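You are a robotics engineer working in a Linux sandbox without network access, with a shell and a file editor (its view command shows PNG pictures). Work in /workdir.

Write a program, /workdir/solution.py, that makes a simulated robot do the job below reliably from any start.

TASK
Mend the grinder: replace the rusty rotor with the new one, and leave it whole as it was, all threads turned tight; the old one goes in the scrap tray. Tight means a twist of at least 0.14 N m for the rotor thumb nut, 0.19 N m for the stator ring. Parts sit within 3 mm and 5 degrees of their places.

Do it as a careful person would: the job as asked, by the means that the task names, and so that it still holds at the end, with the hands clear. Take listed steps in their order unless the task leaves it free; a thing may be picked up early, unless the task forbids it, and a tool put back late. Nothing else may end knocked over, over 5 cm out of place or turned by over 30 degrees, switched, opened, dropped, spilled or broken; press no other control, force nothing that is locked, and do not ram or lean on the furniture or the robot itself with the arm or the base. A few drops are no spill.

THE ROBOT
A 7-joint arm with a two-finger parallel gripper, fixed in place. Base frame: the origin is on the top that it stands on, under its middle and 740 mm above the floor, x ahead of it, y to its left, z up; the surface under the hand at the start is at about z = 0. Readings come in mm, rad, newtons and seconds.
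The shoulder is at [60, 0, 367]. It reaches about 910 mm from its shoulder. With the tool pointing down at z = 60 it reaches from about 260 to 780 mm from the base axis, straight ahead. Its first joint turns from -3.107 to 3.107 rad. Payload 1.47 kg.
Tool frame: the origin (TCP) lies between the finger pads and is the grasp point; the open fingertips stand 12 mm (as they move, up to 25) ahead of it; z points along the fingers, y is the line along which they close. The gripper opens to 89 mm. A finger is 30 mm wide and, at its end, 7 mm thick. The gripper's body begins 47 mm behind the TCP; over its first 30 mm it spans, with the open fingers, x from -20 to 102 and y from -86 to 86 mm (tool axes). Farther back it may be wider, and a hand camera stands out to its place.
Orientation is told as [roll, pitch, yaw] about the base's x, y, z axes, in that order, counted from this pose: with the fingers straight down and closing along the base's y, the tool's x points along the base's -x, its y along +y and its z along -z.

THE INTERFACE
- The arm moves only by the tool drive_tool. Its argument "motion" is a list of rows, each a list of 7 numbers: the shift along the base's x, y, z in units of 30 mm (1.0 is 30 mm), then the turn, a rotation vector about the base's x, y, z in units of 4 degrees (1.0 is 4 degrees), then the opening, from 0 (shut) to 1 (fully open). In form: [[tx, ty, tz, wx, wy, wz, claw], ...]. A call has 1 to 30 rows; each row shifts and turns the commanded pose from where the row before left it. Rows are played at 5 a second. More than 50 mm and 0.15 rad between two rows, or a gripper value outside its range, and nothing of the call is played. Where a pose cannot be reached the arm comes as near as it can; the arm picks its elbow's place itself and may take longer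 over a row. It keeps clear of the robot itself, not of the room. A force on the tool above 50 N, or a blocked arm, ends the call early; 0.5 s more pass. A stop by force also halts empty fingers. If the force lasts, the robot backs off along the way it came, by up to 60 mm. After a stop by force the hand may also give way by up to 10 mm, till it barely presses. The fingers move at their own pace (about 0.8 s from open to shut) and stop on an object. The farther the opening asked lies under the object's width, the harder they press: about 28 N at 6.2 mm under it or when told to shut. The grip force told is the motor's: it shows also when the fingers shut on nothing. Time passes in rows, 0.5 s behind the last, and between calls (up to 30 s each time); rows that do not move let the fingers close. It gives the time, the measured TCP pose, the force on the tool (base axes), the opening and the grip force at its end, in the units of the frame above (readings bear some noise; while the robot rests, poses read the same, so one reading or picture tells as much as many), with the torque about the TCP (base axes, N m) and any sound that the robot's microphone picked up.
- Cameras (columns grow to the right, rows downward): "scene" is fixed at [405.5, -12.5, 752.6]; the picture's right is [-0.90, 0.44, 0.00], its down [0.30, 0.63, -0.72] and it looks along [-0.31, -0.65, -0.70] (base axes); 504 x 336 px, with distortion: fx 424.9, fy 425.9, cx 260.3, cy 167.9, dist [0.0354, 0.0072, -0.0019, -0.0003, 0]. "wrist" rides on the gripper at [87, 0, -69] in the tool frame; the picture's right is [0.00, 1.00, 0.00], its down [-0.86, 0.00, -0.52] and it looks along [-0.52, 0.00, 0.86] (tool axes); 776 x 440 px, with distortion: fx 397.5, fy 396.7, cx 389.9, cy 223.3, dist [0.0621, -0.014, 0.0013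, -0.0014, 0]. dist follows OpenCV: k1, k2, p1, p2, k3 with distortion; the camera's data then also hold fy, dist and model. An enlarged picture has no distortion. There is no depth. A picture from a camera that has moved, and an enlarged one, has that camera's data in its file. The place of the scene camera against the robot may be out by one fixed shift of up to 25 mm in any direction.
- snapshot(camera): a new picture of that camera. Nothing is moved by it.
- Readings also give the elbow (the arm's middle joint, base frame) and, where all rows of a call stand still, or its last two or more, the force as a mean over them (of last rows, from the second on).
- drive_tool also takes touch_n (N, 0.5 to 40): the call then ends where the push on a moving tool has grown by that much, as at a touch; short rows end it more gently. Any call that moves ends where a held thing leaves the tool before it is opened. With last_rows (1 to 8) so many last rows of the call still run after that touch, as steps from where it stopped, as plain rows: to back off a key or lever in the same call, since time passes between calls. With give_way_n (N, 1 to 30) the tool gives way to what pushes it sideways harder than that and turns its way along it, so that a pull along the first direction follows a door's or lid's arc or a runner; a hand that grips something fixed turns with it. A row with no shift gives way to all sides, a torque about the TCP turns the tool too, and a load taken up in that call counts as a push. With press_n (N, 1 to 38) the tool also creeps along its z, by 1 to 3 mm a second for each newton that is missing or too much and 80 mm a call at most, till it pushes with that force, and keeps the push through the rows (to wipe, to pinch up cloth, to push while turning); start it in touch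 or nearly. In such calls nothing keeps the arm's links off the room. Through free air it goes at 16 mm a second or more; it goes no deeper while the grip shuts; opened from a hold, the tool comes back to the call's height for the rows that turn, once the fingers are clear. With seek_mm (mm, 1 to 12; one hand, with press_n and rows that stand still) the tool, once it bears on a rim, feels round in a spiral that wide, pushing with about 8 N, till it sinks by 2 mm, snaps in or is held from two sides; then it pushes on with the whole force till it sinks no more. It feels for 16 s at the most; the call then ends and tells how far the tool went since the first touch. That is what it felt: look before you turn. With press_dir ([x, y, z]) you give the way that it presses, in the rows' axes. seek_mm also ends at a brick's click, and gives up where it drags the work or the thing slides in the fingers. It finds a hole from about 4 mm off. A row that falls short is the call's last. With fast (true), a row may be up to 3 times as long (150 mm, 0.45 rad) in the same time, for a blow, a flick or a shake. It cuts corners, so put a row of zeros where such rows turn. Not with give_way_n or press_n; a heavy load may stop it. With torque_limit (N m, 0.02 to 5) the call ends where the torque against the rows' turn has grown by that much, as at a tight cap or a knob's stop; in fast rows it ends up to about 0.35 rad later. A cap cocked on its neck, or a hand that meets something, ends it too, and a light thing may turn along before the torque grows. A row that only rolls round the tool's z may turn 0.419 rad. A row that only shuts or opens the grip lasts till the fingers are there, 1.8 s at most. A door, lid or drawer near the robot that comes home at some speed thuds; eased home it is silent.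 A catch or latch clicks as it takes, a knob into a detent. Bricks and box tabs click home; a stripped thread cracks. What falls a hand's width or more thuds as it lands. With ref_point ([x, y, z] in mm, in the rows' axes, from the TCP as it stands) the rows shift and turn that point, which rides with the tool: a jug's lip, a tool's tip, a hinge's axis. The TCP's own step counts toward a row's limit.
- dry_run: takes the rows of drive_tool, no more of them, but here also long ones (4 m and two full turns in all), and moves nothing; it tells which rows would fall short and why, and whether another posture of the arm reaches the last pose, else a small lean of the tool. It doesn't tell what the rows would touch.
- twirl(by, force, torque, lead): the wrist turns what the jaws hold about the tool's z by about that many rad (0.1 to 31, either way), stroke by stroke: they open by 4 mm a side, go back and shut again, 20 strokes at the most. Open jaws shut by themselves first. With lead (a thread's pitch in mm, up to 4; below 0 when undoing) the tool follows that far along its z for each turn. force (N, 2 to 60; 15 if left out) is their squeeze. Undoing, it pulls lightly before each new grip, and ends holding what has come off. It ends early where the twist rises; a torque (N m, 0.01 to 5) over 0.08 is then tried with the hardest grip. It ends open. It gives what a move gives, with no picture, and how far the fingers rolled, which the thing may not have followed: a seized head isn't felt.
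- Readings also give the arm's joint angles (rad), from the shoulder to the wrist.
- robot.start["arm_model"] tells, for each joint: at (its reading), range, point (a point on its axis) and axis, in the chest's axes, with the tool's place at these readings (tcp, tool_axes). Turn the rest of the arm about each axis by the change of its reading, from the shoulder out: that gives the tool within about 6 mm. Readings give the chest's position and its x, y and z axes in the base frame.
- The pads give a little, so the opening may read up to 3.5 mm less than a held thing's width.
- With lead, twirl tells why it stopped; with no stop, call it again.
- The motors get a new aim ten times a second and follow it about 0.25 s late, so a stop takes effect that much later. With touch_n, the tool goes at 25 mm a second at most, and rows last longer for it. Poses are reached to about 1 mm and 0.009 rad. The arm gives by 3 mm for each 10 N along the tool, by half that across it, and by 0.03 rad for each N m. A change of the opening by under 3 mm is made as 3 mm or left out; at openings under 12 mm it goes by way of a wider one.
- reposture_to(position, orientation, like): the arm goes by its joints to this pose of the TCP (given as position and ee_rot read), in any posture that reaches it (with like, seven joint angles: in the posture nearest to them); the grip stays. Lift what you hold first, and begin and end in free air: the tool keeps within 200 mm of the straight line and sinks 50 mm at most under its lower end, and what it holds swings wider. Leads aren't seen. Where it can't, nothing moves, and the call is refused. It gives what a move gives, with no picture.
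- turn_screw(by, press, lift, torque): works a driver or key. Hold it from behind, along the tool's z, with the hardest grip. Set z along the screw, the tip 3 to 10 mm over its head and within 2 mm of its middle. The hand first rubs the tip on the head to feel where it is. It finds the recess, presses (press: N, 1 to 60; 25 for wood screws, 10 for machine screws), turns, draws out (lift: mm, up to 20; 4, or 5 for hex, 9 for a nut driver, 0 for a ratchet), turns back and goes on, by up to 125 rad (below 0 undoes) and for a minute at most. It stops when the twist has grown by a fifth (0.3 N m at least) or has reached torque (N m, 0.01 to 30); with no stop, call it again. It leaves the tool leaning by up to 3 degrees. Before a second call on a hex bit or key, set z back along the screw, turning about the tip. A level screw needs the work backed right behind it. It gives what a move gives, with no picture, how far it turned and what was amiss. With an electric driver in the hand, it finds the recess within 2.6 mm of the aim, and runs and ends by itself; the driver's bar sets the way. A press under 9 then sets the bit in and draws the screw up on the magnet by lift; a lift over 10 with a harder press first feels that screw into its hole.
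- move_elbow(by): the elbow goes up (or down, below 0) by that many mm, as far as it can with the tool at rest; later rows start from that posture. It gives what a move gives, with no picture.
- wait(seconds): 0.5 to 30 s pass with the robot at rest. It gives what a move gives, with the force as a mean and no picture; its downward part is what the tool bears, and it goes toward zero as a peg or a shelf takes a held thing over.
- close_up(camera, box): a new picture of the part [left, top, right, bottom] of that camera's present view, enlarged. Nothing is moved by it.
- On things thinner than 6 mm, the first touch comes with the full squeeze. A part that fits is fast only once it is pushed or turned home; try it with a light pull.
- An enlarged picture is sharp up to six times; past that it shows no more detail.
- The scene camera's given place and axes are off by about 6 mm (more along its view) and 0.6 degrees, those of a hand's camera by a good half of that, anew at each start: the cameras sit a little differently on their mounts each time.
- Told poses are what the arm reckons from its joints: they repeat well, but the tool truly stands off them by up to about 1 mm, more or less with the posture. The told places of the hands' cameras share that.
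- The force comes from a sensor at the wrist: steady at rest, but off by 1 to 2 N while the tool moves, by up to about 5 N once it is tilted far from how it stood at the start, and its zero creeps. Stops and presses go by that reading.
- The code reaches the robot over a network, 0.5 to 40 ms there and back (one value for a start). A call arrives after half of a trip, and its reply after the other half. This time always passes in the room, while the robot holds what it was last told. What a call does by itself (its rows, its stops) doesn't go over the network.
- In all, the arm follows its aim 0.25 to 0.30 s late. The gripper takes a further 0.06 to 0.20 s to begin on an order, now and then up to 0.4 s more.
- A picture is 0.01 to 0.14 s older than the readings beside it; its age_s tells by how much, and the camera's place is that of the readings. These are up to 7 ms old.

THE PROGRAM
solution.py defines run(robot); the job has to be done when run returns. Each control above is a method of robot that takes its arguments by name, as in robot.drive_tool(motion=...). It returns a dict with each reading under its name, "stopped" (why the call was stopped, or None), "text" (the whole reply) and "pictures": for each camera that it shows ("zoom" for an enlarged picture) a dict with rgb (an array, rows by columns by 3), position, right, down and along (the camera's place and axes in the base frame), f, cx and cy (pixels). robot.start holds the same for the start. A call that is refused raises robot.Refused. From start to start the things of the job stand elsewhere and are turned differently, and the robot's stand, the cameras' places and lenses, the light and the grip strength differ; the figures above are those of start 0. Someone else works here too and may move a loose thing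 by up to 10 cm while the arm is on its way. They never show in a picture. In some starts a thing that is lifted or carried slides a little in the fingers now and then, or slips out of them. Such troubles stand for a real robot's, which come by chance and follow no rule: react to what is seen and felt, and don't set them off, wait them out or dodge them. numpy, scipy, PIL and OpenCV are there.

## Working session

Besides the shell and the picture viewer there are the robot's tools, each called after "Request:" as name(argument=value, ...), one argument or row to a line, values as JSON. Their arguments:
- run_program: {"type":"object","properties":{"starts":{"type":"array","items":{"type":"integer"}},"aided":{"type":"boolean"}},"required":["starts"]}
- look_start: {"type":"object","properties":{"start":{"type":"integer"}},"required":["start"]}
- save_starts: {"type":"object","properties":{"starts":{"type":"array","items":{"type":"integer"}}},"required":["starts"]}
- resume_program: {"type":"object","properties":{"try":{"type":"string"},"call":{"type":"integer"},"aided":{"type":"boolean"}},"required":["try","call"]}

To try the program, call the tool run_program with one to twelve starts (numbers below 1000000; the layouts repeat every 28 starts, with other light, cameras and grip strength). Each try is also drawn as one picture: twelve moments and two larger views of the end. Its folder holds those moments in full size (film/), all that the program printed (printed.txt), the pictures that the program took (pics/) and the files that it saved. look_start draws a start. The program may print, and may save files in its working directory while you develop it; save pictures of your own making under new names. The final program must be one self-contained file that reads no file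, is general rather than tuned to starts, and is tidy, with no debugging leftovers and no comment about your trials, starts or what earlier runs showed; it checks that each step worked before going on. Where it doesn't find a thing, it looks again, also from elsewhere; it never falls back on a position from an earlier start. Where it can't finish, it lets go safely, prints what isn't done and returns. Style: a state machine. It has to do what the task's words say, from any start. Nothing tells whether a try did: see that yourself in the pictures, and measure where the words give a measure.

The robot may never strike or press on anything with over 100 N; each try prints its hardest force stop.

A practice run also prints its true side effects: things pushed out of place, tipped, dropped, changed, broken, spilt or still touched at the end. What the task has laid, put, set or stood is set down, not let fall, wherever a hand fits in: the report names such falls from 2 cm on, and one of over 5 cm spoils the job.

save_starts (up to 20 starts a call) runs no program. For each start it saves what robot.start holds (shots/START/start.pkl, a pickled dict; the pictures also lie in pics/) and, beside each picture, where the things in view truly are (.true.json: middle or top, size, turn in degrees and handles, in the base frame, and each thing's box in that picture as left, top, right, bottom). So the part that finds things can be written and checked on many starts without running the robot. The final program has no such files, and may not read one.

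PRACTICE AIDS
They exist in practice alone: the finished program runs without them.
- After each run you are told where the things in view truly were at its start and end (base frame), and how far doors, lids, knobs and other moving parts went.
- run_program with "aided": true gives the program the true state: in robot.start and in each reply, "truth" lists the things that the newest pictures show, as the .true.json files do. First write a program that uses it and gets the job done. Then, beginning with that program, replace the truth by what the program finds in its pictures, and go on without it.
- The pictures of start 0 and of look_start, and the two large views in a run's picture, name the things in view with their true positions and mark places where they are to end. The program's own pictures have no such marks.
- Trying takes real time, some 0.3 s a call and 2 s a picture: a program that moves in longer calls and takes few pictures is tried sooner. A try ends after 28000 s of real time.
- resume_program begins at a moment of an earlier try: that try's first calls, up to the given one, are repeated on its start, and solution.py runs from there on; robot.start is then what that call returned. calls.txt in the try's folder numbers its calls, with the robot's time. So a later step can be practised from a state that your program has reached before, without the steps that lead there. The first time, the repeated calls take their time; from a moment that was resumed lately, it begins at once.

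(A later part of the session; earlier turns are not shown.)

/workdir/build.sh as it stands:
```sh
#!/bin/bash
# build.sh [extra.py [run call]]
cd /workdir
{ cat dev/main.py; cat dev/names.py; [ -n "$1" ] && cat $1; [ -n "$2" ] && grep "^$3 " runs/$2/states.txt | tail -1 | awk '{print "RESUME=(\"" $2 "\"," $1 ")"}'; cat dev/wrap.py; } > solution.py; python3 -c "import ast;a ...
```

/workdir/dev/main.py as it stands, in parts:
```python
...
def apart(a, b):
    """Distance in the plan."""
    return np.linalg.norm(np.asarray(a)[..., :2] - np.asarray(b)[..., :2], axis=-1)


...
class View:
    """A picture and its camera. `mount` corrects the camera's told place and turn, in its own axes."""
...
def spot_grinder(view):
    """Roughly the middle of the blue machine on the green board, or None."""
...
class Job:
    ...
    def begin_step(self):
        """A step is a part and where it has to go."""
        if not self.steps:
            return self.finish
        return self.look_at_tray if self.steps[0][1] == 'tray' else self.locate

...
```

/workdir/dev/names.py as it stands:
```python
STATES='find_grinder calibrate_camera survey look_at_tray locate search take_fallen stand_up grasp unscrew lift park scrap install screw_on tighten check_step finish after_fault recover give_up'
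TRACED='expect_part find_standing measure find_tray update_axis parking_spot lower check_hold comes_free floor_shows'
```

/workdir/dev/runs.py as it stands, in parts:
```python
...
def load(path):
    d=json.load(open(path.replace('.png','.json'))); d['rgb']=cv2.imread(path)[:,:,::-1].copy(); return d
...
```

Request:
run_program(
  starts=[100,101,102,103,104,105,106,107,108,109,110,111],
)

```text
start 100: the program ran to its end; ended at 514 s after 341 calls; force stops 0; side effects: none; picture: runs/041_start100/film.png
truly, at the start (base frame, mm): new rotor middle [323.0, 362.0, 21.0], turned 5.0 degrees; grinder hopper middle [425.0, 330.0, 134.0], turned -180.0 degrees; hopper lid middle [425.0, 330.0, 165.0], turned -180.0 degrees; stator ring middle [425.0, 330.0, 89.0], turned 180.0 degrees; scrap top [695.0, 305.0, 13.0], turned 180.0 degrees; colloid grinder middle [432.0, 273.0, 56.0], turned 180.0 degrees; grinder kit board middle [425.0, 285.0, 5.0], turned 180.0 degrees; grinder leaflet middle [460.0, -32.0, 133.0], turned -173.0 degrees
truly, at the end (base frame, mm): grinder hopper middle [426.0, 330.0, 134.0], turned 179.0 degrees; hopper lid middle [426.0, 331.0, 165.0], turned -180.0 degrees; stator ring middle [425.0, 330.0, 89.0], turned 123.0 degrees; rusty rotor middle [695.0, 304.0, 25.0], turned 163.0 degrees; scrap top [695.0, 305.0, 13.0], turned -180.0 degrees; colloid grinder middle [432.0, 273.0, 56.0], turned -180.0 degrees; grinder kit board middle [425.0, 285.0, 5.0], turned 180.0 degrees; scrap tray middle [695.0, 305.0, 22.0], turned -180.0 degrees; grinder leaflet middle [460.0, -32.0, 133.0], turned -173.0 degrees
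The grinder is whole and tight with its new rotor; the rusty one lies in the scrap tray.

start 101: the program ran to its end; ended at 549 s after 354 calls; force stops 0; side effects: none; picture: runs/041_start101/film.png
truly, at the start (base frame, mm): new rotor middle [474.0, -448.0, 21.0], turned 124.0 degrees; grinder hopper middle [286.0, -534.0, 134.0], turned 45.0 degrees; hopper lid middle [286.0, -534.0, 165.0], turned 45.0 degrees; stator ring middle [286.0, -534.0, 89.0], turned 45.0 degrees; scrap top [78.0, -707.0, 13.0], turned 45.0 degrees; grinder leaflet middle [125.0, -233.0, 133.0], turned 47.0 degrees
truly, at the end (base frame, mm): grinder hopper middle [287.0, -535.0, 134.0], turned 45.0 degrees; hopper lid middle [287.0, -535.0, 165.0], turned 45.0 degrees; stator ring middle [286.0, -534.0, 89.0], turned 115.0 degrees; rusty rotor middle [78.0, -707.0, 25.0], turned 23.0 degrees; scrap top [78.0, -707.0, 13.0], turned 45.0 degrees; colloid grinder middle [241.0, -499.0, 56.0], turned 45.0 degrees; grinder kit board middle [255.0, -502.0, 5.0], turned 45.0 degrees; scrap tray middle [78.0, -707.0, 22.0], turned 45.0 degrees; grinder leaflet middle [125.0, -233.0, 133.0], turned 47.0 degrees
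The grinder is whole and tight with its new rotor; the rusty one lies in the scrap tray.

start 102: the program ran to its end; ended at 556 s after 358 calls; force stops 0; side effects: none; picture: runs/041_start102/film.png
truly, at the start (base frame, mm): new rotor middle [238.0, -295.0, 21.0], turned 71.0 degrees; grinder hopper middle [280.0, -475.0, 134.0], turned 90.0 degrees; hopper lid middle [280.0, -475.0, 165.0], turned 90.0 degrees; stator ring middle [280.0, -475.0, 89.0], turned 90.0 degrees; scrap top [255.0, -745.0, 13.0], turned 90.0 degrees; colloid grinder middle [223.0, -482.0, 56.0], turned 90.0 degrees; grinder leaflet middle [-84.0, -514.0, 133.0], turned 80.0 degrees; grinder kit board middle [235.0, -475.0, 5.0], turned 90.0 degrees
truly, at the end (base frame, mm): grinder hopper middle [280.0, -475.0, 134.0], turned 90.0 degrees; hopper lid middle [280.0, -476.0, 165.0], turned 85.0 degrees; stator ring middle [280.0, -475.0, 89.0], turned 162.0 degrees; rusty rotor middle [250.0, -729.0, 25.0], turned 82.0 degrees; scrap top [255.0, -745.0, 13.0], turned 90.0 degrees; colloid grinder middle [223.0, -482.0, 56.0], turned 90.0 degrees; grinder kit board middle [235.0, -475.0, 5.0], turned 90.0 degrees; scrap tray middle [255.0, -745.0, 22.0], turned 90.0 degrees; grinder leaflet middle [-84.0, -514.0, 133.0], turned 80.0 degrees
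The grinder is whole and tight with its new rotor; the rusty one lies in the scrap tray.

start 103: the program ran to its end; ended at 536 s after 341 calls; force stops 0; side effects: none; picture: runs/041_start103/film.png
truly, at the start (base frame, mm): new rotor middle [366.0, 57.0, 21.0], turned 152.0 degrees; grinder hopper middle [534.0, -67.0, 134.0], turned 135.0 degrees; hopper lid middle [534.0, -67.0, 165.0], turned 135.0 degrees; stator ring middle [534.0, -67.0, 89.0], turned 135.0 degrees; scrap top [707.0, -276.0, 13.0], turned 135.0 degrees; colloid grinder middle [499.0, -112.0, 56.0], turned 135.0 degrees
truly, at the end (base frame, mm): grinder hopper middle [535.0, -67.0, 134.0], turned 134.0 degrees; hopper lid middle [535.0, -68.0, 165.0], turned 135.0 degrees; stator ring middle [534.0, -67.0, 89.0], turned -156.0 degrees; rusty rotor middle [707.0, -275.0, 25.0], turned 120.0 degrees; scrap top [707.0, -276.0, 13.0], turned 135.0 degrees; colloid grinder middle [499.0, -112.0, 56.0], turned 135.0 degrees; grinder kit board middle [502.0, -99.0, 5.0], turned 135.0 degrees; scrap tray middle [707.0, -276.0, 22.0], turned 135.0 degrees; grinder leaflet middle [369.0, -388.0, 133.0], turned 148.0 degrees
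The grinder is whole and tight with its new rotor; the rusty one lies in the scrap tray.

start 104: the program ran to its end; ended at 528 s after 337 calls; force stops 0; side effects: none; picture: runs/041_start104/film.png
truly, at the start (base frame, mm): new rotor middle [419.0, 25.0, 21.0], turned 100.0 degrees; grinder hopper middle [640.0, -103.0, 134.0], turned 135.0 degrees; hopper lid middle [640.0, -103.0, 165.0], turned 135.0 degrees; stator ring middle [640.0, -103.0, 89.0], turned 135.0 degrees; scrap top [813.0, -311.0, 13.0], turned 135.0 degrees
truly, at the end (base frame, mm): grinder hopper middle [642.0, -102.0, 134.0], turned 135.0 degrees; hopper lid middle [642.0, -102.0, 165.0], turned 135.0 degrees; stator ring middle [641.0, -103.0, 89.0], turned -163.0 degrees; rusty rotor middle [799.0, -308.0, 25.0], turned 121.0 degrees; scrap top [814.0, -311.0, 13.0], turned 135.0 degrees; colloid grinder middle [605.0, -148.0, 56.0], turned 135.0 degrees; grinder kit board middle [609.0, -134.0, 5.0], turned 135.0 degrees; scrap tray middle [814.0, -311.0, 22.0], turned 135.0 degrees
The grinder is whole and tight with its new rotor; the rusty one lies in the scrap tray.

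start 105: the program ran to its end; ended at 539 s after 352 calls; force stops 0; side effects: none; picture: runs/041_start105/film.png
truly, at the start (base frame, mm): new rotor middle [11.0, 596.0, 21.0], turned 152.0 degrees; grinder hopper middle [180.0, 569.0, 134.0], turned 135.0 degrees; hopper lid middle [180.0, 569.0, 165.0], turned 135.0 degrees; stator ring middle [180.0, 569.0, 89.0], turned 135.0 degrees; scrap top [354.0, 361.0, 13.0], turned 135.0 degrees; scrap tray middle [354.0, 361.0, 22.0], turned 135.0 degrees
truly, at the end (base frame, mm): grinder hopper middle [180.0, 569.0, 134.0], turned 134.0 degrees; hopper lid middle [181.0, 569.0, 165.0], turned 135.0 degrees; stator ring middle [180.0, 569.0, 89.0], turned -152.0 degrees; rusty rotor middle [353.0, 361.0, 25.0], turned 108.0 degrees; scrap top [354.0, 361.0, 13.0], turned 135.0 degrees; colloid grinder middle [145.0, 524.0, 56.0], turned 135.0 degrees; grinder kit board middle [148.0, 537.0, 5.0], turned 135.0 degrees; scrap tray middle [354.0, 361.0, 22.0], turned 135.0 degrees; grinder leaflet middle [-135.0, 395.0, 133.0], turned 136.0 degrees
The grinder is whole and tight with its new rotor; the rusty one lies in the scrap tray.

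start 106: the program ran to its end; ended at 544 s after 360 calls; force stops 0; side effects: none; picture: runs/041_start106/film.png
truly, at the start (base frame, mm): new rotor middle [745.0, 186.0, 21.0], turned 106.0 degrees; grinder hopper middle [569.0, 32.0, 134.0], turned 45.0 degrees; hopper lid middle [569.0, 32.0, 165.0], turned 45.0 degrees; stator ring middle [569.0, 32.0, 89.0], turned 45.0 degrees; scrap top [361.0, -141.0, 13.0], turned 45.0 degrees; scrap tray middle [361.0, -141.0, 22.0], turned 45.0 degrees; colloid grinder middle [524.0, 67.0, 56.0], turned 45.0 degrees
truly, at the end (base frame, mm): grinder hopper middle [569.0, 32.0, 134.0], turned 46.0 degrees; hopper lid middle [569.0, 32.0, 165.0], turned 45.0 degrees; stator ring middle [569.0, 32.0, 89.0], turned 113.0 degrees; rusty rotor middle [360.0, -141.0, 25.0], turned 16.0 degrees; scrap top [361.0, -141.0, 13.0], turned 45.0 degrees; colloid grinder middle [524.0, 67.0, 56.0], turned 45.0 degrees; grinder kit board middle [538.0, 64.0, 5.0], turned 45.0 degrees; scrap tray middle [361.0, -141.0, 22.0], turned 45.0 degrees; grinder leaflet middle [333.0, 295.0, 133.0], turned 52.0 degrees
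The grinder is whole and tight with its new rotor; the rusty one lies in the scrap tray.

start 107: the program ran to its end; ended at 526 s after 340 calls; force stops 0; side effects: none; picture: runs/041_start107/film.png
truly, at the start (base frame, mm): new rotor middle [563.0, 103.0, 21.0], turned 72.0 degrees; grinder hopper middle [640.0, -103.0, 134.0], turned 135.0 degrees; hopper lid middle [640.0, -103.0, 165.0], turned 135.0 degrees; stator ring middle [640.0, -103.0, 89.0], turned 135.0 degrees; scrap top [813.0, -311.0, 13.0], turned 135.0 degrees; colloid grinder middle [605.0, -148.0, 56.0], turned 135.0 degrees; grinder kit board middle [608.0, -134.0, 5.0], turned 135.0 degrees
truly, at the end (base frame, mm): grinder hopper middle [640.0, -101.0, 134.0], turned 138.0 degrees; hopper lid middle [640.0, -102.0, 165.0], turned 135.0 degrees; stator ring middle [640.0, -102.0, 89.0], turned -156.0 degrees; rusty rotor middle [802.0, -307.0, 25.0], turned 122.0 degrees; scrap top [813.0, -311.0, 13.0], turned 135.0 degrees; colloid grinder middle [605.0, -147.0, 56.0], turned 135.0 degrees; grinder kit board middle [608.0, -134.0, 5.0], turned 135.0 degrees; scrap tray middle [813.0, -311.0, 22.0], turned 135.0 degrees
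The grinder is whole and tight with its new rotor; the rusty one lies in the scrap tray.

start 108: the program ran to its end; ended at 509 s after 334 calls; force stops 0; side effects: none; picture: runs/041_start108/film.png
truly, at the start (base frame, mm): new rotor middle [305.0, -393.0, 21.0], turned -142.0 degrees; grinder hopper middle [286.0, -534.0, 134.0], turned 45.0 degrees; hopper lid middle [286.0, -534.0, 165.0], turned 45.0 degrees; stator ring middle [286.0, -534.0, 89.0], turned 45.0 degrees; scrap top [78.0, -707.0, 13.0], turned 45.0 degrees
truly, at the end (base frame, mm): grinder hopper middle [287.0, -534.0, 134.0], turned 45.0 degrees; hopper lid middle [287.0, -534.0, 165.0], turned 45.0 degrees; stator ring middle [286.0, -534.0, 89.0], turned 119.0 degrees; rusty rotor middle [78.0, -706.0, 25.0], turned 24.0 degrees; scrap top [78.0, -707.0, 13.0], turned 45.0 degrees; colloid grinder middle [241.0, -499.0, 56.0], turned 45.0 degrees; grinder kit board middle [255.0, -502.0, 5.0], turned 45.0 degrees; grinder leaflet middle [68.0, -313.0, 133.0], turned 46.0 degrees; scrap tray middle [78.0, -707.0, 22.0], turned 45.0 degrees
The grinder is whole and tight with its new rotor; the rusty one lies in the scrap tray.

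start 109: the program ran to its end; ended at 32 s after 36 calls; force stops 0; side effects: none; picture: runs/041_start109/film.png
truly, at the start (base frame, mm): new rotor middle [483.0, 537.0, 21.0], turned 5.0 degrees; grinder hopper middle [530.0, 375.0, 134.0], turned 90.0 degrees; hopper lid middle [530.0, 375.0, 165.0], turned 90.0 degrees; stator ring middle [530.0, 375.0, 89.0], turned 90.0 degrees; scrap top [505.0, 105.0, 13.0], turned 90.0 degrees; scrap tray middle [505.0, 105.0, 22.0], turned 90.0 degrees
truly, at the end (base frame, mm): new rotor middle [483.0, 537.0, 21.0], turned 5.0 degrees; grinder hopper middle [530.0, 375.0, 134.0], turned 90.0 degrees; hopper lid middle [530.0, 375.0, 165.0], turned 90.0 degrees; stator ring middle [530.0, 375.0, 89.0], turned 90.0 degrees; scrap top [505.0, 105.0, 13.0], turned 90.0 degrees; colloid grinder middle [473.0, 368.0, 56.0], turned 90.0 degrees; grinder kit board middle [485.0, 375.0, 5.0], turned 90.0 degrees; grinder leaflet middle [185.0, 413.0, 133.0], turned 83.0 degrees; scrap tray middle [505.0, 105.0, 22.0], turned 90.0 degrees
Not finished: a pose is out of reach. Still to do: hopper lid to the board; hopper to the board; stator ring to the board; thumb nut to the board; rusty rotor to the tray; new rotor to the grinder; thumb nut to the grinder; stator ring to the grinder; hopper to the grinder; hopper lid to the grinder.

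start 110: the program ran to its end; ended at 537 s after 354 calls; force stops 0; side effects: none; picture: runs/041_start110/film.png
truly, at the start (base frame, mm): new rotor middle [208.0, 386.0, 21.0], turned -162.0 degrees; grinder hopper middle [425.0, 330.0, 134.0], turned -180.0 degrees; hopper lid middle [425.0, 330.0, 165.0], turned -180.0 degrees; stator ring middle [425.0, 330.0, 89.0], turned 180.0 degrees; scrap top [695.0, 305.0, 13.0], turned 180.0 degrees; colloid grinder middle [432.0, 273.0, 56.0], turned 180.0 degrees
truly, at the end (base frame, mm): grinder hopper middle [425.0, 330.0, 134.0], turned 180.0 degrees; hopper lid middle [426.0, 330.0, 165.0], turned 179.0 degrees; stator ring middle [425.0, 330.0, 89.0], turned -114.0 degrees; rusty rotor middle [693.0, 304.0, 25.0], turned 163.0 degrees; scrap top [695.0, 305.0, 13.0], turned -180.0 degrees; colloid grinder middle [432.0, 273.0, 56.0], turned -180.0 degrees; grinder kit board middle [425.0, 285.0, 5.0], turned -180.0 degrees; scrap tray middle [695.0, 305.0, 22.0], turned -180.0 degrees
The grinder is whole and tight with its new rotor; the rusty one lies in the scrap tray.

start 111: the program ran to its end; ended at 503 s after 338 calls; force stops 0; side effects: none; picture: runs/041_start111/film.png
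truly, at the start (base frame, mm): new rotor middle [364.0, -327.0, 21.0], turned 164.0 degrees; grinder hopper middle [330.0, -475.0, 134.0], turned 90.0 degrees; hopper lid middle [330.0, -475.0, 165.0], turned 90.0 degrees; stator ring middle [330.0, -475.0, 89.0], turned 90.0 degrees; scrap top [305.0, -745.0, 13.0], turned 90.0 degrees; grinder leaflet middle [-31.0, -464.0, 133.0], turned 74.0 degrees; colloid grinder middle [273.0, -482.0, 56.0], turned 90.0 degrees
truly, at the end (base frame, mm): grinder hopper middle [330.0, -475.0, 134.0], turned 90.0 degrees; hopper lid middle [331.0, -474.0, 165.0], turned 89.0 degrees; stator ring middle [330.0, -475.0, 89.0], turned 164.0 degrees; rusty rotor middle [298.0, -728.0, 25.0], turned 79.0 degrees; scrap top [305.0, -745.0, 13.0], turned 90.0 degrees; colloid grinder middle [273.0, -482.0, 56.0], turned 90.0 degrees; grinder kit board middle [285.0, -475.0, 5.0], turned 90.0 degrees; scrap tray middle [305.0, -745.0, 22.0], turned 90.0 degrees; grinder leaflet middle [-31.0, -464.0, 133.0], turned 74.0 degrees
The grinder is whole and tight with its new rotor; the rusty one lies in the scrap tray.
```

```bash
cd /workdir && cat runs/041_start109/calls.txt | cut -c1-200 | head -40; ls runs/041_start109/pics | head -40; cat runs/041_start109/printed.txt | cut -c1-200
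```

```text
1 0.8 s drive_tool
2 0.8 s snapshot
3 3.6 s drive_tool
4 4.4 s drive_tool
5 4.4 s snapshot
6 5.8 s drive_tool
7 6.6 s drive_tool
8 6.6 s snapshot
9 9.2 s drive_tool
10 10.0 s drive_tool
11 10.0 s snapshot
12 12.6 s drive_tool
13 13.3 s drive_tool
14 13.3 s snapshot
15 15.7 s drive_tool
16 16.5 s drive_tool
17 17.3 s drive_tool
18 18.0 s drive_tool
19 18.8 s drive_tool
20 19.6 s drive_tool
21 20.3 s drive_tool
22 21.1 s drive_tool
23 21.9 s drive_tool
24 22.7 s drive_tool
25 23.4 s drive_tool
26 24.2 s drive_tool
27 25.0 s drive_tool
28 25.7 s drive_tool
29 26.5 s drive_tool
30 27.3 s drive_tool
31 28.0 s drive_tool
32 28.8 s drive_tool
33 29.5 s drive_tool
34 30.3 s drive_tool
35 31.1 s drive_tool
36 31.8 s drive_tool
000_scene.json
000_scene.png
000_wrist.json
000_wrist.png
002_scene.json
002_scene.png
005_wrist.json
005_wrist.png
009_wrist.json
009_wrist.png
012_wrist.json
012_wrist.png
016_wrist.json
016_wrist.png
Not finished: a pose is out of reach. Still to do: hopper lid to the board; hopper to the board; stator ring to the board; thumb nut to the board; rusty rotor to the tray; new rotor to the grinder; th
```

View /workdir/runs/041_start109/film.png

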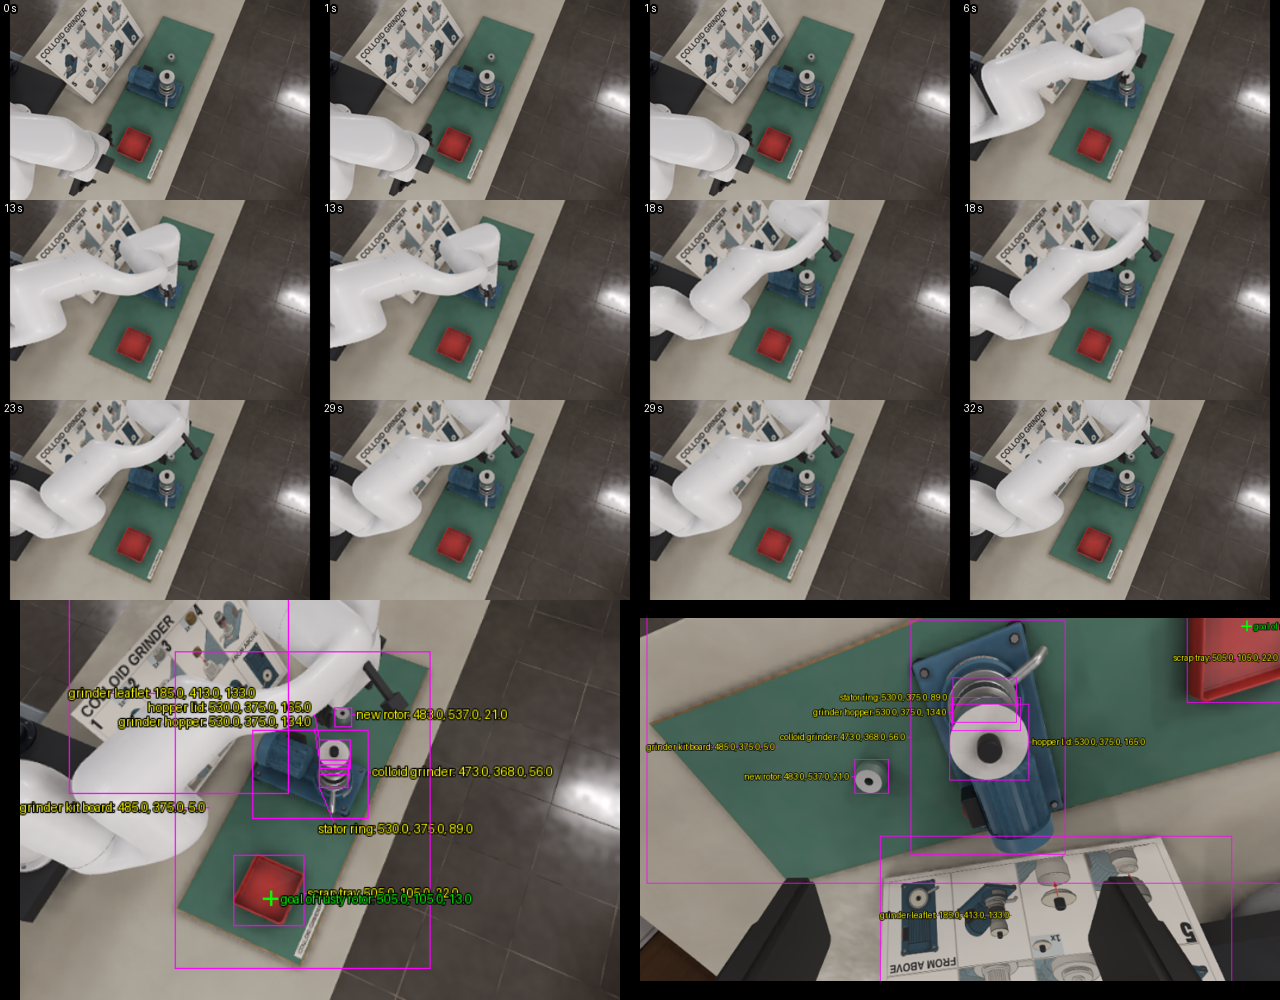

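Request:
save_starts(
  starts=[109],
)

```text
shots/109: start.pkl, pics/000_scene.true.json, pics/000_wrist.true.json
```

```bash
cd /workdir && python3 - <<'E'
import pickle,numpy as np
for s in list(range(28))+[109]:
    d=pickle.load(open(f'shots/{s}/start.pkl','rb')); print(s,d['position'],d['ee_rot'],np.round(d['joint angles'],2).tolist())
E
cat > dev/x_head.py <<'E'

def PRE(job):
    job.begin_step=lambda: None
    job.begin_step.__name__='stop'
E
./build.sh dev/x_head.py
```

```text
0 [-209.2, -450.9, 364.4] [0.0, 0.002, 0.0] [-2.07, 0.16, -0.04, 1.73, 0.01, 1.24, 1.03]
1 [243.2, -450.7, 375.1] [-0.002, 0.0, 0.0] [-1.16, 0.03, -0.03, 1.87, 0.0, 1.24, 1.96]
2 [350.0, -162.3, 421.6] [0.0, -0.002, 0.0] [-0.65, -0.5, 0.11, 2.24, 0.05, 1.4, 2.58]
3 [343.7, -202.7, 438.6] [0.0, 0.0, 0.0] [-0.72, -0.44, 0.08, 2.14, 0.03, 1.44, 2.49]
4 [190.6, -407.0, 399.1] [-0.002, 0.0, 0.0] [-1.33, -0.18, 0.06, 2.02, 0.01, 1.29, 1.87]
5 [-1.9, -449.5, 375.0] [0.0, 0.0, 0.002] [-1.74, -0.08, 0.03, 1.99, 0.0, 1.23, 1.43]
6 [120.5, -474.8, 438.8] [-0.002, 0.0, 0.002] [-1.44, -0.0, -0.0, 1.72, 0.0, 1.42, 1.7]
7 [-209.3, -483.7, 371.1] [0.0, 0.0, 0.0] [-2.02, 0.26, -0.06, 1.58, 0.02, 1.3, 1.05]
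8 [437.4, -269.5, 415.9] [0.0, 0.0, 0.0] [-0.63, -0.06, 0.01, 1.85, 0.0, 1.35, 2.52]
9 [382.2, -84.0, 415.7] [0.0, 0.0, -0.002] [-1.49, -0.88, 0.81, 2.21, 0.59, 1.62, 2.27]
10 [356.8, -140.3, 396.1] [0.0, 0.0, 0.0] [-0.58, -0.52, 0.11, 2.32, 0.06, 1.34, 2.64]
11 [347.5, -357.2, 374.5] [0.002, 0.0, 0.002] [-0.9, -0.06, 0.01, 1.97, 0.0, 1.23, 2.25]
12 [118.8, 498.4, 437.5] [0.0, -0.002, 0.004] [1.35, 0.08, 0.11, 1.63, -0.01, 1.43, -1.68]
13 [103.7, -419.7, 346.7] [0.0, 0.0, 0.0] [-1.55, -0.17, 0.08, 2.17, 0.01, 1.14, 1.66]
14 [345.6, -307.8, 421.5] [0.0, 0.0, 0.0] [-0.87, -0.2, 0.04, 1.98, 0.01, 1.36, 2.31]
15 [336.0, -240.3, 417.6] [0.0, 0.0, 0.0] [-0.65, -0.39, -0.05, 2.16, -0.02, 1.36, 2.44]
16 [430.2, 84.7, 337.0] [0.0, 0.0, 0.0] [1.55, -0.77, -1.06, 2.28, -0.67, 1.36, -2.34]
17 [17.5, -355.5, 356.5] [0.002, 0.0, -0.002] [-1.8, -0.4, 0.1, 2.34, 0.04, 1.2, 1.42]
18 [169.7, -344.6, 427.6] [0.002, 0.0, 0.0] [-1.38, -0.4, 0.09, 2.14, 0.04, 1.4, 1.84]
19 [390.6, -15.8, 351.6] [-0.005, 0.0, 0.004] [0.88, -0.71, -0.74, 2.41, -0.48, 1.33, -2.74]
20 [391.3, -18.8, 421.7] [0.0, 0.002, 0.0] [0.91, -0.71, -0.68, 2.22, -0.42, 1.52, -2.76]
21 [471.5, 250.8, 409.7] [0.0, 0.0, 0.0] [0.44, 0.01, 0.11, 1.79, -0.0, 1.34, -2.59]
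22 [393.5, 243.9, 417.2] [0.0, 0.0, 0.0] [0.78, -0.23, -0.13, 2.02, -0.03, 1.35, -2.48]
23 [379.8, -95.2, 429.9] [0.0, 0.0, 0.0] [-1.58, -0.9, 0.81, 2.16, 0.61, 1.68, 2.21]
24 [36.3, -501.0, 338.0] [0.0, 0.0, 0.0] [-1.57, 0.1, -0.05, 1.89, 0.0, 1.15, 1.52]
25 [432.0, 313.9, 336.7] [0.0, 0.0, 0.0] [0.58, 0.05, 0.13, 1.95, -0.01, 1.14, -2.44]
26 [412.3, 197.6, 397.9] [0.0, 0.0, 0.0] [0.99, -0.28, -0.42, 2.1, -0.12, 1.3, -2.52]
27 [226.2, -392.6, 440.4] [0.0, 0.0, 0.002] [-1.22, -0.18, 0.04, 1.91, 0.01, 1.41, 1.96]
109 [504.5, -8.8, 363.8] [-0.002, 0.0, 0.0] [1.58, -0.68, -1.27, 2.0, -0.66, 1.41, -2.64]
```

Request:
run_program(
  starts=[109],
  aided=true,
)

```text
start 109: the program ran to its end; ended at 33 s after 36 calls; force stops 0; side effects: none; picture: runs/043_start109/film.png
truly, at the start (base frame, mm): new rotor middle [483.0, 537.0, 21.0], turned 5.0 degrees; grinder hopper middle [530.0, 375.0, 134.0], turned 90.0 degrees; hopper lid middle [530.0, 375.0, 165.0], turned 90.0 degrees; stator ring middle [530.0, 375.0, 89.0], turned 90.0 degrees; scrap top [505.0, 105.0, 13.0], turned 90.0 degrees; scrap tray middle [505.0, 105.0, 22.0], turned 90.0 degrees
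truly, at the end (base frame, mm): new rotor middle [483.0, 537.0, 21.0], turned 5.0 degrees; grinder hopper middle [530.0, 375.0, 134.0], turned 90.0 degrees; hopper lid middle [530.0, 375.0, 165.0], turned 90.0 degrees; stator ring middle [530.0, 375.0, 89.0], turned 90.0 degrees; scrap top [505.0, 105.0, 13.0], turned 90.0 degrees; colloid grinder middle [473.0, 368.0, 56.0], turned 90.0 degrees; grinder kit board middle [485.0, 375.0, 5.0], turned 90.0 degrees; scrap tray middle [505.0, 105.0, 22.0], turned 90.0 degrees; grinder leaflet middle [185.0, 413.0, 133.0], turned 83.0 degrees
Not finished: a pose is out of reach. Still to do: hopper lid to the board; hopper to the board; stator ring to the board; thumb nut to the board; rusty rotor to the tray; new rotor to the grinder; thumb nut to the grinder; stator ring to the grinder; hopper to the grinder; hopper lid to the grinder.
t 33 hopper lid#15:a pose is out of reach; hopper lid#16:a pose is out of reach; hopper lid#17:a pose is out of reach; hopper lid#18:a pose is out of reach; hopper lid#19:a pose is out of reach; hopper lid
```

```bash
cd /workdir && grep "^#" runs/043_start109/log.txt | head -18 | cut -c1-260; python3 - <<'E'
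import pickle,numpy as np
d=pickle.load(open(f'/workdir/shots/109/start.pkl','rb')); print(d['arm_model'], d['elbow'])
E
```

```text
#1 dr1 t1 [504.5, -9.0, 363.8] [-0.002, 0.0, 0.0] F [0.0, 0.0, -0.1] Tz 0.01 j [1.6, -0.7, -1.3, 2.0, -0.7, 1.4, -2.6] w 88.7 0 
#2 snapshot scene 
#3 dr11 t4 [427.7, 385.1, 329.6] [-0.002, 0.0, -0.332] F [0.2, -0.3, 0.0] Tz 0.0 j [2.9, -0.5, -1.9, 1.8, -0.5, 1.3, -1.7] w 88.7 0 
#4 dr1 t6 [426.6, 385.6, 329.6] [0.0, 0.0, -0.332] F [-0.02, -0.12, -0.09] Tz 0.0 j [2.9, -0.5, -1.9, 1.8, -0.5, 1.3, -1.6] w 88.7 0 
#5 snapshot wrist 
#6 dr4 t8 [537.1, 373.6, 224.7] [-0.002, 0.005, -0.075] F [0.0, 0.0, -0.3] Tz 0.0 j [3.1, -0.9, -2.1, 1.5, -0.8, 1.2, -2.0] w 88.7 0 
#7 dr1 t8 [537.4, 372.7, 224.8] [-0.002, 0.002, -0.077] F [0.13, -0.17, -0.08] Tz 0.0 j [3.1, -0.8, -2.1, 1.5, -0.8, 1.2, -2.0] w 88.7 0 
#8 snapshot wrist 
#9 dr10 t11 [498.4, 329.7, 319.9] [-0.002, -0.003, -1.279] F [0.1, 0.0, -0.3] Tz -0.01 j [2.9, -0.5, -2.0, 1.7, -0.5, 1.2, -0.9] w 88.7 0 
#10 dr1 t12 [498.2, 330.0, 319.9] [-0.004, -0.003, -1.277] F [0.06, -0.09, -0.17] Tz -0.01 j [2.9, -0.5, -2.0, 1.7, -0.5, 1.3, -0.9] w 88.7 0 
#11 snapshot wrist 
#12 dr10 t14 [545.2, 321.8, 225.1] [0.002, 0.0, -2.48] F [0.0, -0.2, -0.1] Tz 0.0 j [2.9, -0.8, -2.1, 1.7, -0.7, 1.1, 0.4] w 88.7 0 
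#13 dr1 t15 [545.1, 321.8, 225.3] [0.002, 0.0, -2.478] F [0.06, -0.1, -0.13] Tz 0.0 j [2.9, -0.8, -2.1, 1.7, -0.7, 1.1, 0.4] w 88.7 0 
#14 snapshot wrist 
#15 dr10 t17 [536.1, 403.0, 274.5] [-0.005, -0.004, 2.887] F [-0.1, 0.0, -0.1] Tz 0.0 j [3.1, -1.2, -1.6, 1.3, -1.2, 1.6, 1.5] w 88.7 0 out of reach, approached as far as the arm can: row 8 (row 8: joint 1 at its end (1 is at the shoulder); short by 6.0 mm and
#16 dr2 t18 [536.7, 401.4, 280.2] [-0.004, -0.002, 2.878] F [0.1, -0.2, 0.0] Tz -0.01 j [3.1, -1.2, -1.6, 1.3, -1.2, 1.6, 1.5] w 88.7 0 out of reach, approached as far as the arm can: row 1 (row 1: joint 1 at its end (1 is at the shoulder); short by 27.0 mm an
#17 dr2 t19 [536.9, 400.7, 285.4] [-0.004, -0.002, 2.88] F [-0.1, -0.1, 0.1] Tz -0.01 j [3.1, -1.2, -1.6, 1.3, -1.2, 1.6, 1.5] w 88.7 0 out of reach, approached as far as the arm can: row 1 (row 1: joint 1 at its end (1 is at the shoulder); short by 25.0 mm an
#18 dr2 t20 [537.0, 399.8, 289.4] [-0.004, -0.002, 2.88] F [0.0, -0.1, -0.2] Tz 0.0 j [3.1, -1.2, -1.6, 1.3, -1.2, 1.6, 1.5] w 88.7 0 out of reach, approached as far as the arm can: row 1 (row 1: joint 1 at its end (1 is at the shoulder); short by 23.0 mm and 
{'at': [1.57568, -0.68295, -1.27095, 2.00608, -0.65747, 1.41284, -2.6358], 'range': [[-3.05433, 3.05433], [-2.02458, 2.05949], [-3.05433, 3.05433], [-0.05236, 3.15905], [-3.05433, 3.05433], [-1.65806, 3.10669], [-3.05433, 3.05433]], 'point': [[60.0, 0.0, 0.0], [60.0, 0.0, 0.0], [60.9, -184.9, 227.3], [111.0, -172.6, 237.1], [438.3, -45.6, 243.6], [438.3, -45.6, 243.6], [504.8, -8.8, 146.5]], 'axis': [[0.0, 0.0, 1.0], [-1.0, -0.005, 0.0], [0.0031, -0.6311, 0.7757], [-0.2991, 0.7396, 0.6029], [0.8639, 0.4782, -0.158], [-0.4844, 0.8749, -0.0007], [-0.0003, -0.0009, -1.0]], 'slides': [False, False,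 False, False, False, False, False], 'tcp': [504.7, -9.0, -3.3], 'tool_axes': [[-1.0, 0.0001, 0.0003], [0.0001, 1.0, -0.0009], [-0.0003, -0.0009, -1.0]]} [111.0, -172.8, 604.1]
```

Request:
save_starts(
  starts=[500,501,502,503,504,505,506,507,508,509,510,511,512,513,514,515,516,517,518,519],
)

```text
shots/500: start.pkl, pics/000_scene.true.json, pics/000_wrist.true.json
shots/501: start.pkl, pics/000_scene.true.json, pics/000_wrist.true.json
shots/502: start.pkl, pics/000_scene.true.json, pics/000_wrist.true.json
shots/503: start.pkl, pics/000_scene.true.json, pics/000_wrist.true.json
shots/504: start.pkl, pics/000_scene.true.json, pics/000_wrist.true.json
shots/505: start.pkl, pics/000_scene.true.json, pics/000_wrist.true.json
shots/506: start.pkl, pics/000_scene.true.json, pics/000_wrist.true.json
shots/507: start.pkl, pics/000_scene.true.json, pics/000_wrist.true.json
shots/508: start.pkl, pics/000_scene.true.json, pics/000_wrist.true.json
shots/509: start.pkl, pics/000_scene.true.json, pics/000_wrist.true.json
shots/510: start.pkl, pics/000_scene.true.json, pics/000_wrist.true.json
shots/511: start.pkl, pics/000_scene.true.json, pics/000_wrist.true.json
shots/512: start.pkl, pics/000_scene.true.json, pics/000_wrist.true.json
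shots/513: start.pkl, pics/000_scene.true.json, pics/000_wrist.true.json
shots/514: start.pkl, pics/000_scene.true.json, pics/000_wrist.true.json
shots/515: start.pkl, pics/000_scene.true.json, pics/000_wrist.true.json
shots/516: start.pkl, pics/000_scene.true.json, pics/000_wrist.true.json
shots/517: start.pkl, pics/000_scene.true.json, pics/000_wrist.true.json
shots/518: start.pkl, pics/000_scene.true.json, pics/000_wrist.true.json
shots/519: start.pkl, pics/000_scene.true.json, pics/000_wrist.true.json
```

Request:
save_starts(
  starts=[520,521,522,523,524,525,526,527,528,529,530,531,532,533,534,535,536,537,538,539],
)

```text
shots/520: start.pkl, pics/000_scene.true.json, pics/000_wrist.true.json
shots/521: start.pkl, pics/000_scene.true.json, pics/000_wrist.true.json
shots/522: start.pkl, pics/000_scene.true.json, pics/000_wrist.true.json
shots/523: start.pkl, pics/000_scene.true.json, pics/000_wrist.true.json
shots/524: start.pkl, pics/000_scene.true.json, pics/000_wrist.true.json
shots/525: start.pkl, pics/000_scene.true.json, pics/000_wrist.true.json
shots/526: start.pkl, pics/000_scene.true.json, pics/000_wrist.true.json
shots/527: start.pkl, pics/000_scene.true.json, pics/000_wrist.true.json
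shots/528: start.pkl, pics/000_scene.true.json, pics/000_wrist.true.json
shots/529: start.pkl, pics/000_scene.true.json, pics/000_wrist.true.json
shots/530: start.pkl, pics/000_scene.true.json, pics/000_wrist.true.json
shots/531: start.pkl, pics/000_scene.true.json, pics/000_wrist.true.json
shots/532: start.pkl, pics/000_scene.true.json, pics/000_wrist.true.json
shots/533: start.pkl, pics/000_scene.true.json, pics/000_wrist.true.json
shots/534: start.pkl, pics/000_scene.true.json, pics/000_wrist.true.json
shots/535: start.pkl, pics/000_scene.true.json, pics/000_wrist.true.json
shots/536: start.pkl, pics/000_scene.true.json, pics/000_wrist.true.json
shots/537: start.pkl, pics/000_scene.true.json, pics/000_wrist.true.json
shots/538: start.pkl, pics/000_scene.true.json, pics/000_wrist.true.json
shots/539: start.pkl, pics/000_scene.true.json, pics/000_wrist.true.json
```

Request:
save_starts(
  starts=[540,541,542,543,544,545,546,547,548,549,550,551,552,553,554,555,556,557,558,559],
)

```text
shots/540: start.pkl, pics/000_scene.true.json, pics/000_wrist.true.json
shots/541: start.pkl, pics/000_scene.true.json, pics/000_wrist.true.json
shots/542: start.pkl, pics/000_scene.true.json, pics/000_wrist.true.json
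shots/543: start.pkl, pics/000_scene.true.json, pics/000_wrist.true.json
shots/544: start.pkl, pics/000_scene.true.json, pics/000_wrist.true.json
shots/545: start.pkl, pics/000_scene.true.json, pics/000_wrist.true.json
shots/546: start.pkl, pics/000_scene.true.json, pics/000_wrist.true.json
shots/547: start.pkl, pics/000_scene.true.json, pics/000_wrist.true.json
shots/548: start.pkl, pics/000_scene.true.json, pics/000_wrist.true.json
shots/549: start.pkl, pics/000_scene.true.json, pics/000_wrist.true.json
shots/550: start.pkl, pics/000_scene.true.json, pics/000_wrist.true.json
shots/551: start.pkl, pics/000_scene.true.json, pics/000_wrist.true.json
shots/552: start.pkl, pics/000_scene.true.json, pics/000_wrist.true.json
shots/553: start.pkl, pics/000_scene.true.json, pics/000_wrist.true.json
shots/554: start.pkl, pics/000_scene.true.json, pics/000_wrist.true.json
shots/555: start.pkl, pics/000_scene.true.json, pics/000_wrist.true.json
shots/556: start.pkl, pics/000_scene.true.json, pics/000_wrist.true.json
shots/557: start.pkl, pics/000_scene.true.json, pics/000_wrist.true.json
shots/558: start.pkl, pics/000_scene.true.json, pics/000_wrist.true.json
shots/559: start.pkl, pics/000_scene.true.json, pics/000_wrist.true.json
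```

Request:
save_starts(
  starts=[560,561,562,563,564,565,566,567,568,569,570,571,572,573,574,575,576,577,578,579],
)

```text
shots/560: start.pkl, pics/000_scene.true.json, pics/000_wrist.true.json
shots/561: start.pkl, pics/000_scene.true.json, pics/000_wrist.true.json
shots/562: start.pkl, pics/000_scene.true.json, pics/000_wrist.true.json
shots/563: start.pkl, pics/000_scene.true.json, pics/000_wrist.true.json
shots/564: start.pkl, pics/000_scene.true.json, pics/000_wrist.true.json
shots/565: start.pkl, pics/000_scene.true.json, pics/000_wrist.true.json
shots/566: start.pkl, pics/000_scene.true.json, pics/000_wrist.true.json
shots/567: start.pkl, pics/000_scene.true.json, pics/000_wrist.true.json
shots/568: start.pkl, pics/000_scene.true.json, pics/000_wrist.true.json
shots/569: start.pkl, pics/000_scene.true.json, pics/000_wrist.true.json
shots/570: start.pkl, pics/000_scene.true.json, pics/000_wrist.true.json
shots/571: start.pkl, pics/000_scene.true.json, pics/000_wrist.true.json
shots/572: start.pkl, pics/000_scene.true.json, pics/000_wrist.true.json
shots/573: start.pkl, pics/000_scene.true.json, pics/000_wrist.true.json
shots/574: start.pkl, pics/000_scene.true.json, pics/000_wrist.true.json
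shots/575: start.pkl, pics/000_scene.true.json, pics/000_wrist.true.json
shots/576: start.pkl, pics/000_scene.true.json, pics/000_wrist.true.json
shots/577: start.pkl, pics/000_scene.true.json, pics/000_wrist.true.json
shots/578: start.pkl, pics/000_scene.true.json, pics/000_wrist.true.json
shots/579: start.pkl, pics/000_scene.true.json, pics/000_wrist.true.json
```

```bash
cd /workdir && cat > /tmp/post.py <<'E'
import pickle,numpy as np,sys,json,glob
sys.path.insert(0,'dev'); from main import *
rows=[]
for s in range(500,580):
    d=pickle.load(open(f'shots/{s}/start.pkl','rb')); j=np.array(d['joint angles']); p=d['position']
    T={t['name']:t for f in glob.glob(f'shots/{s}/pics/*.true.json') for t in (lambda x:x if isinstance(x,list) else x['things'])(json.load(open(f)))}
    m=spot_grinder(View(d['pictures']['scene'])); ax=T.get('hopper lid',{}).get('centre')
    err=None if m is None or ax is None else round(float(apart(m,ax)))
    g=[np.mean(d['pictures'][c]['rgb']).round() for c in ('scene','wrist')]
    rows.append((s,p,j,err,g))
    b=np.arctan2(p[1],p[0]-60)
    if abs(j[2])>0.5 or err is None or err>110 or abs(d['ee_rot'][2])>.1 or min(g)<55 or max(g)>170: print(s,s%28,p,'b %.2f'%b,j.round(2).tolist(),err,g)
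P=np.array([r[1] for r in rows]); print(P.min(0),P.max(0)); print(sorted(r[3] for r in rows if r[3] is not None)[::8]); print(np.percentile([r[4] for r in rows],[0,10,50,90,100],axis=0).T)
E
python3 /tmp/post.py
```

```text
501 25 [376.5, 107.8, 391.5] b 0.33 [1.22, -0.67, -0.67, 2.3, -0.4, 1.41, -2.41] 74 [np.float64(123.0), np.float64(117.0)]
506 2 [442.3, -137.0, 336.7] b -0.34 [-1.87, -0.88, 1.17, 2.18, 0.79, 1.45, 2.14] 86 [np.float64(129.0), np.float64(85.0)]
520 16 [369.3, 121.1, 394.0] b 0.37 [1.16, -0.64, -0.6, 2.3, -0.35, 1.4, -2.42] 105 [np.float64(98.0), np.float64(114.0)]
523 19 [399.9, -35.1, 411.1] b -0.10 [1.23, -0.93, -0.86, 2.19, -0.66, 1.65, -2.58] 111 [np.float64(121.0), np.float64(100.0)]
532 0 [321.9, -261.5, 444.4] b -0.78 [-0.72, -0.37, -0.05, 2.07, -0.02, 1.44, 2.38] 115 [np.float64(115.0), np.float64(91.0)]
536 4 [456.6, -76.2, 358.4] b -0.19 [-1.71, -0.88, 1.13, 2.14, 0.77, 1.51, 2.3] 92 [np.float64(127.0), np.float64(113.0)]
537 5 [384.9, -73.3, 438.7] b -0.22 [-1.52, -0.9, 0.8, 2.14, 0.6, 1.7, 2.27] 55 [np.float64(110.0), np.float64(91.0)]
541 9 [443.7, -131.7, 361.4] b -0.33 [-1.84, -0.84, 1.12, 2.13, 0.74, 1.49, 2.18] 105 [np.float64(89.0), np.float64(99.0)]
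543 11 [369.1, -279.3, 414.2] b -0.73 [-0.84, -0.21, 0.1, 2.01, 0.02, 1.34, 2.38] 126 [np.float64(81.0), np.float64(68.0)]
548 16 [387.1, -20.7, 352.8] b -0.06 [1.25, -1.04, -0.92, 2.37, -0.75, 1.57, -2.48] 58 [np.float64(89.0), np.float64(112.0)]
551 19 [403.7, -6.4, 337.3] b -0.02 [1.33, -1.0, -0.99, 2.36, -0.78, 1.52, -2.44] 81 [np.float64(120.0), np.float64(90.0)]
552 20 [481.6, -21.4, 413.7] b -0.05 [1.47, -0.7, -1.12, 1.96, -0.62, 1.55, -2.66] 93 [np.float64(105.0), np.float64(75.0)]
555 23 [358.1, -338.0, 406.4] b -0.85 [-0.9, -0.1, 0.05, 1.92, 0.0, 1.32, 2.29] 121 [np.float64(95.0), np.float64(116.0)]
558 26 [428.0, 15.5, 410.6] b 0.04 [1.38, -0.81, -0.92, 2.13, -0.62, 1.58, -2.51] 64 [np.float64(110.0), np.float64(121.0)]
560 0 [41.0, -498.6, 396.7] b -1.61 [-1.59, 0.07, -0.02, 1.76, 0.0, 1.31, 1.53] 114 [np.float64(106.0), np.float64(104.0)]
568 8 [451.9, -101.9, 383.2] b -0.25 [-1.75, -0.82, 1.09, 2.08, 0.71, 1.53, 2.27] 35 [np.float64(109.0), np.float64(76.0)]
569 9 [-0.9, -498.9, 428.7] b -1.69 [-1.67, 0.08, -0.02, 1.66, 0.0, 1.41, 1.45] None [np.float64(103.0), np.float64(91.0)]
576 16 [371.1, 125.5, 384.8] b 0.38 [1.19, -0.63, -0.62, 2.32, -0.36, 1.37, -2.41] 99 [np.float64(92.0), np.float64(99.0)]
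[-182.1 -517.4  335.8] [481.6 444.7 445.1]
[35, 58, 65, 73, 79, 81, 87, 91, 99, 108]
[[ 81.   90.8 103.  120.  130. ]
 [ 65.   79.8  97.5 117.3 138. ]]
```

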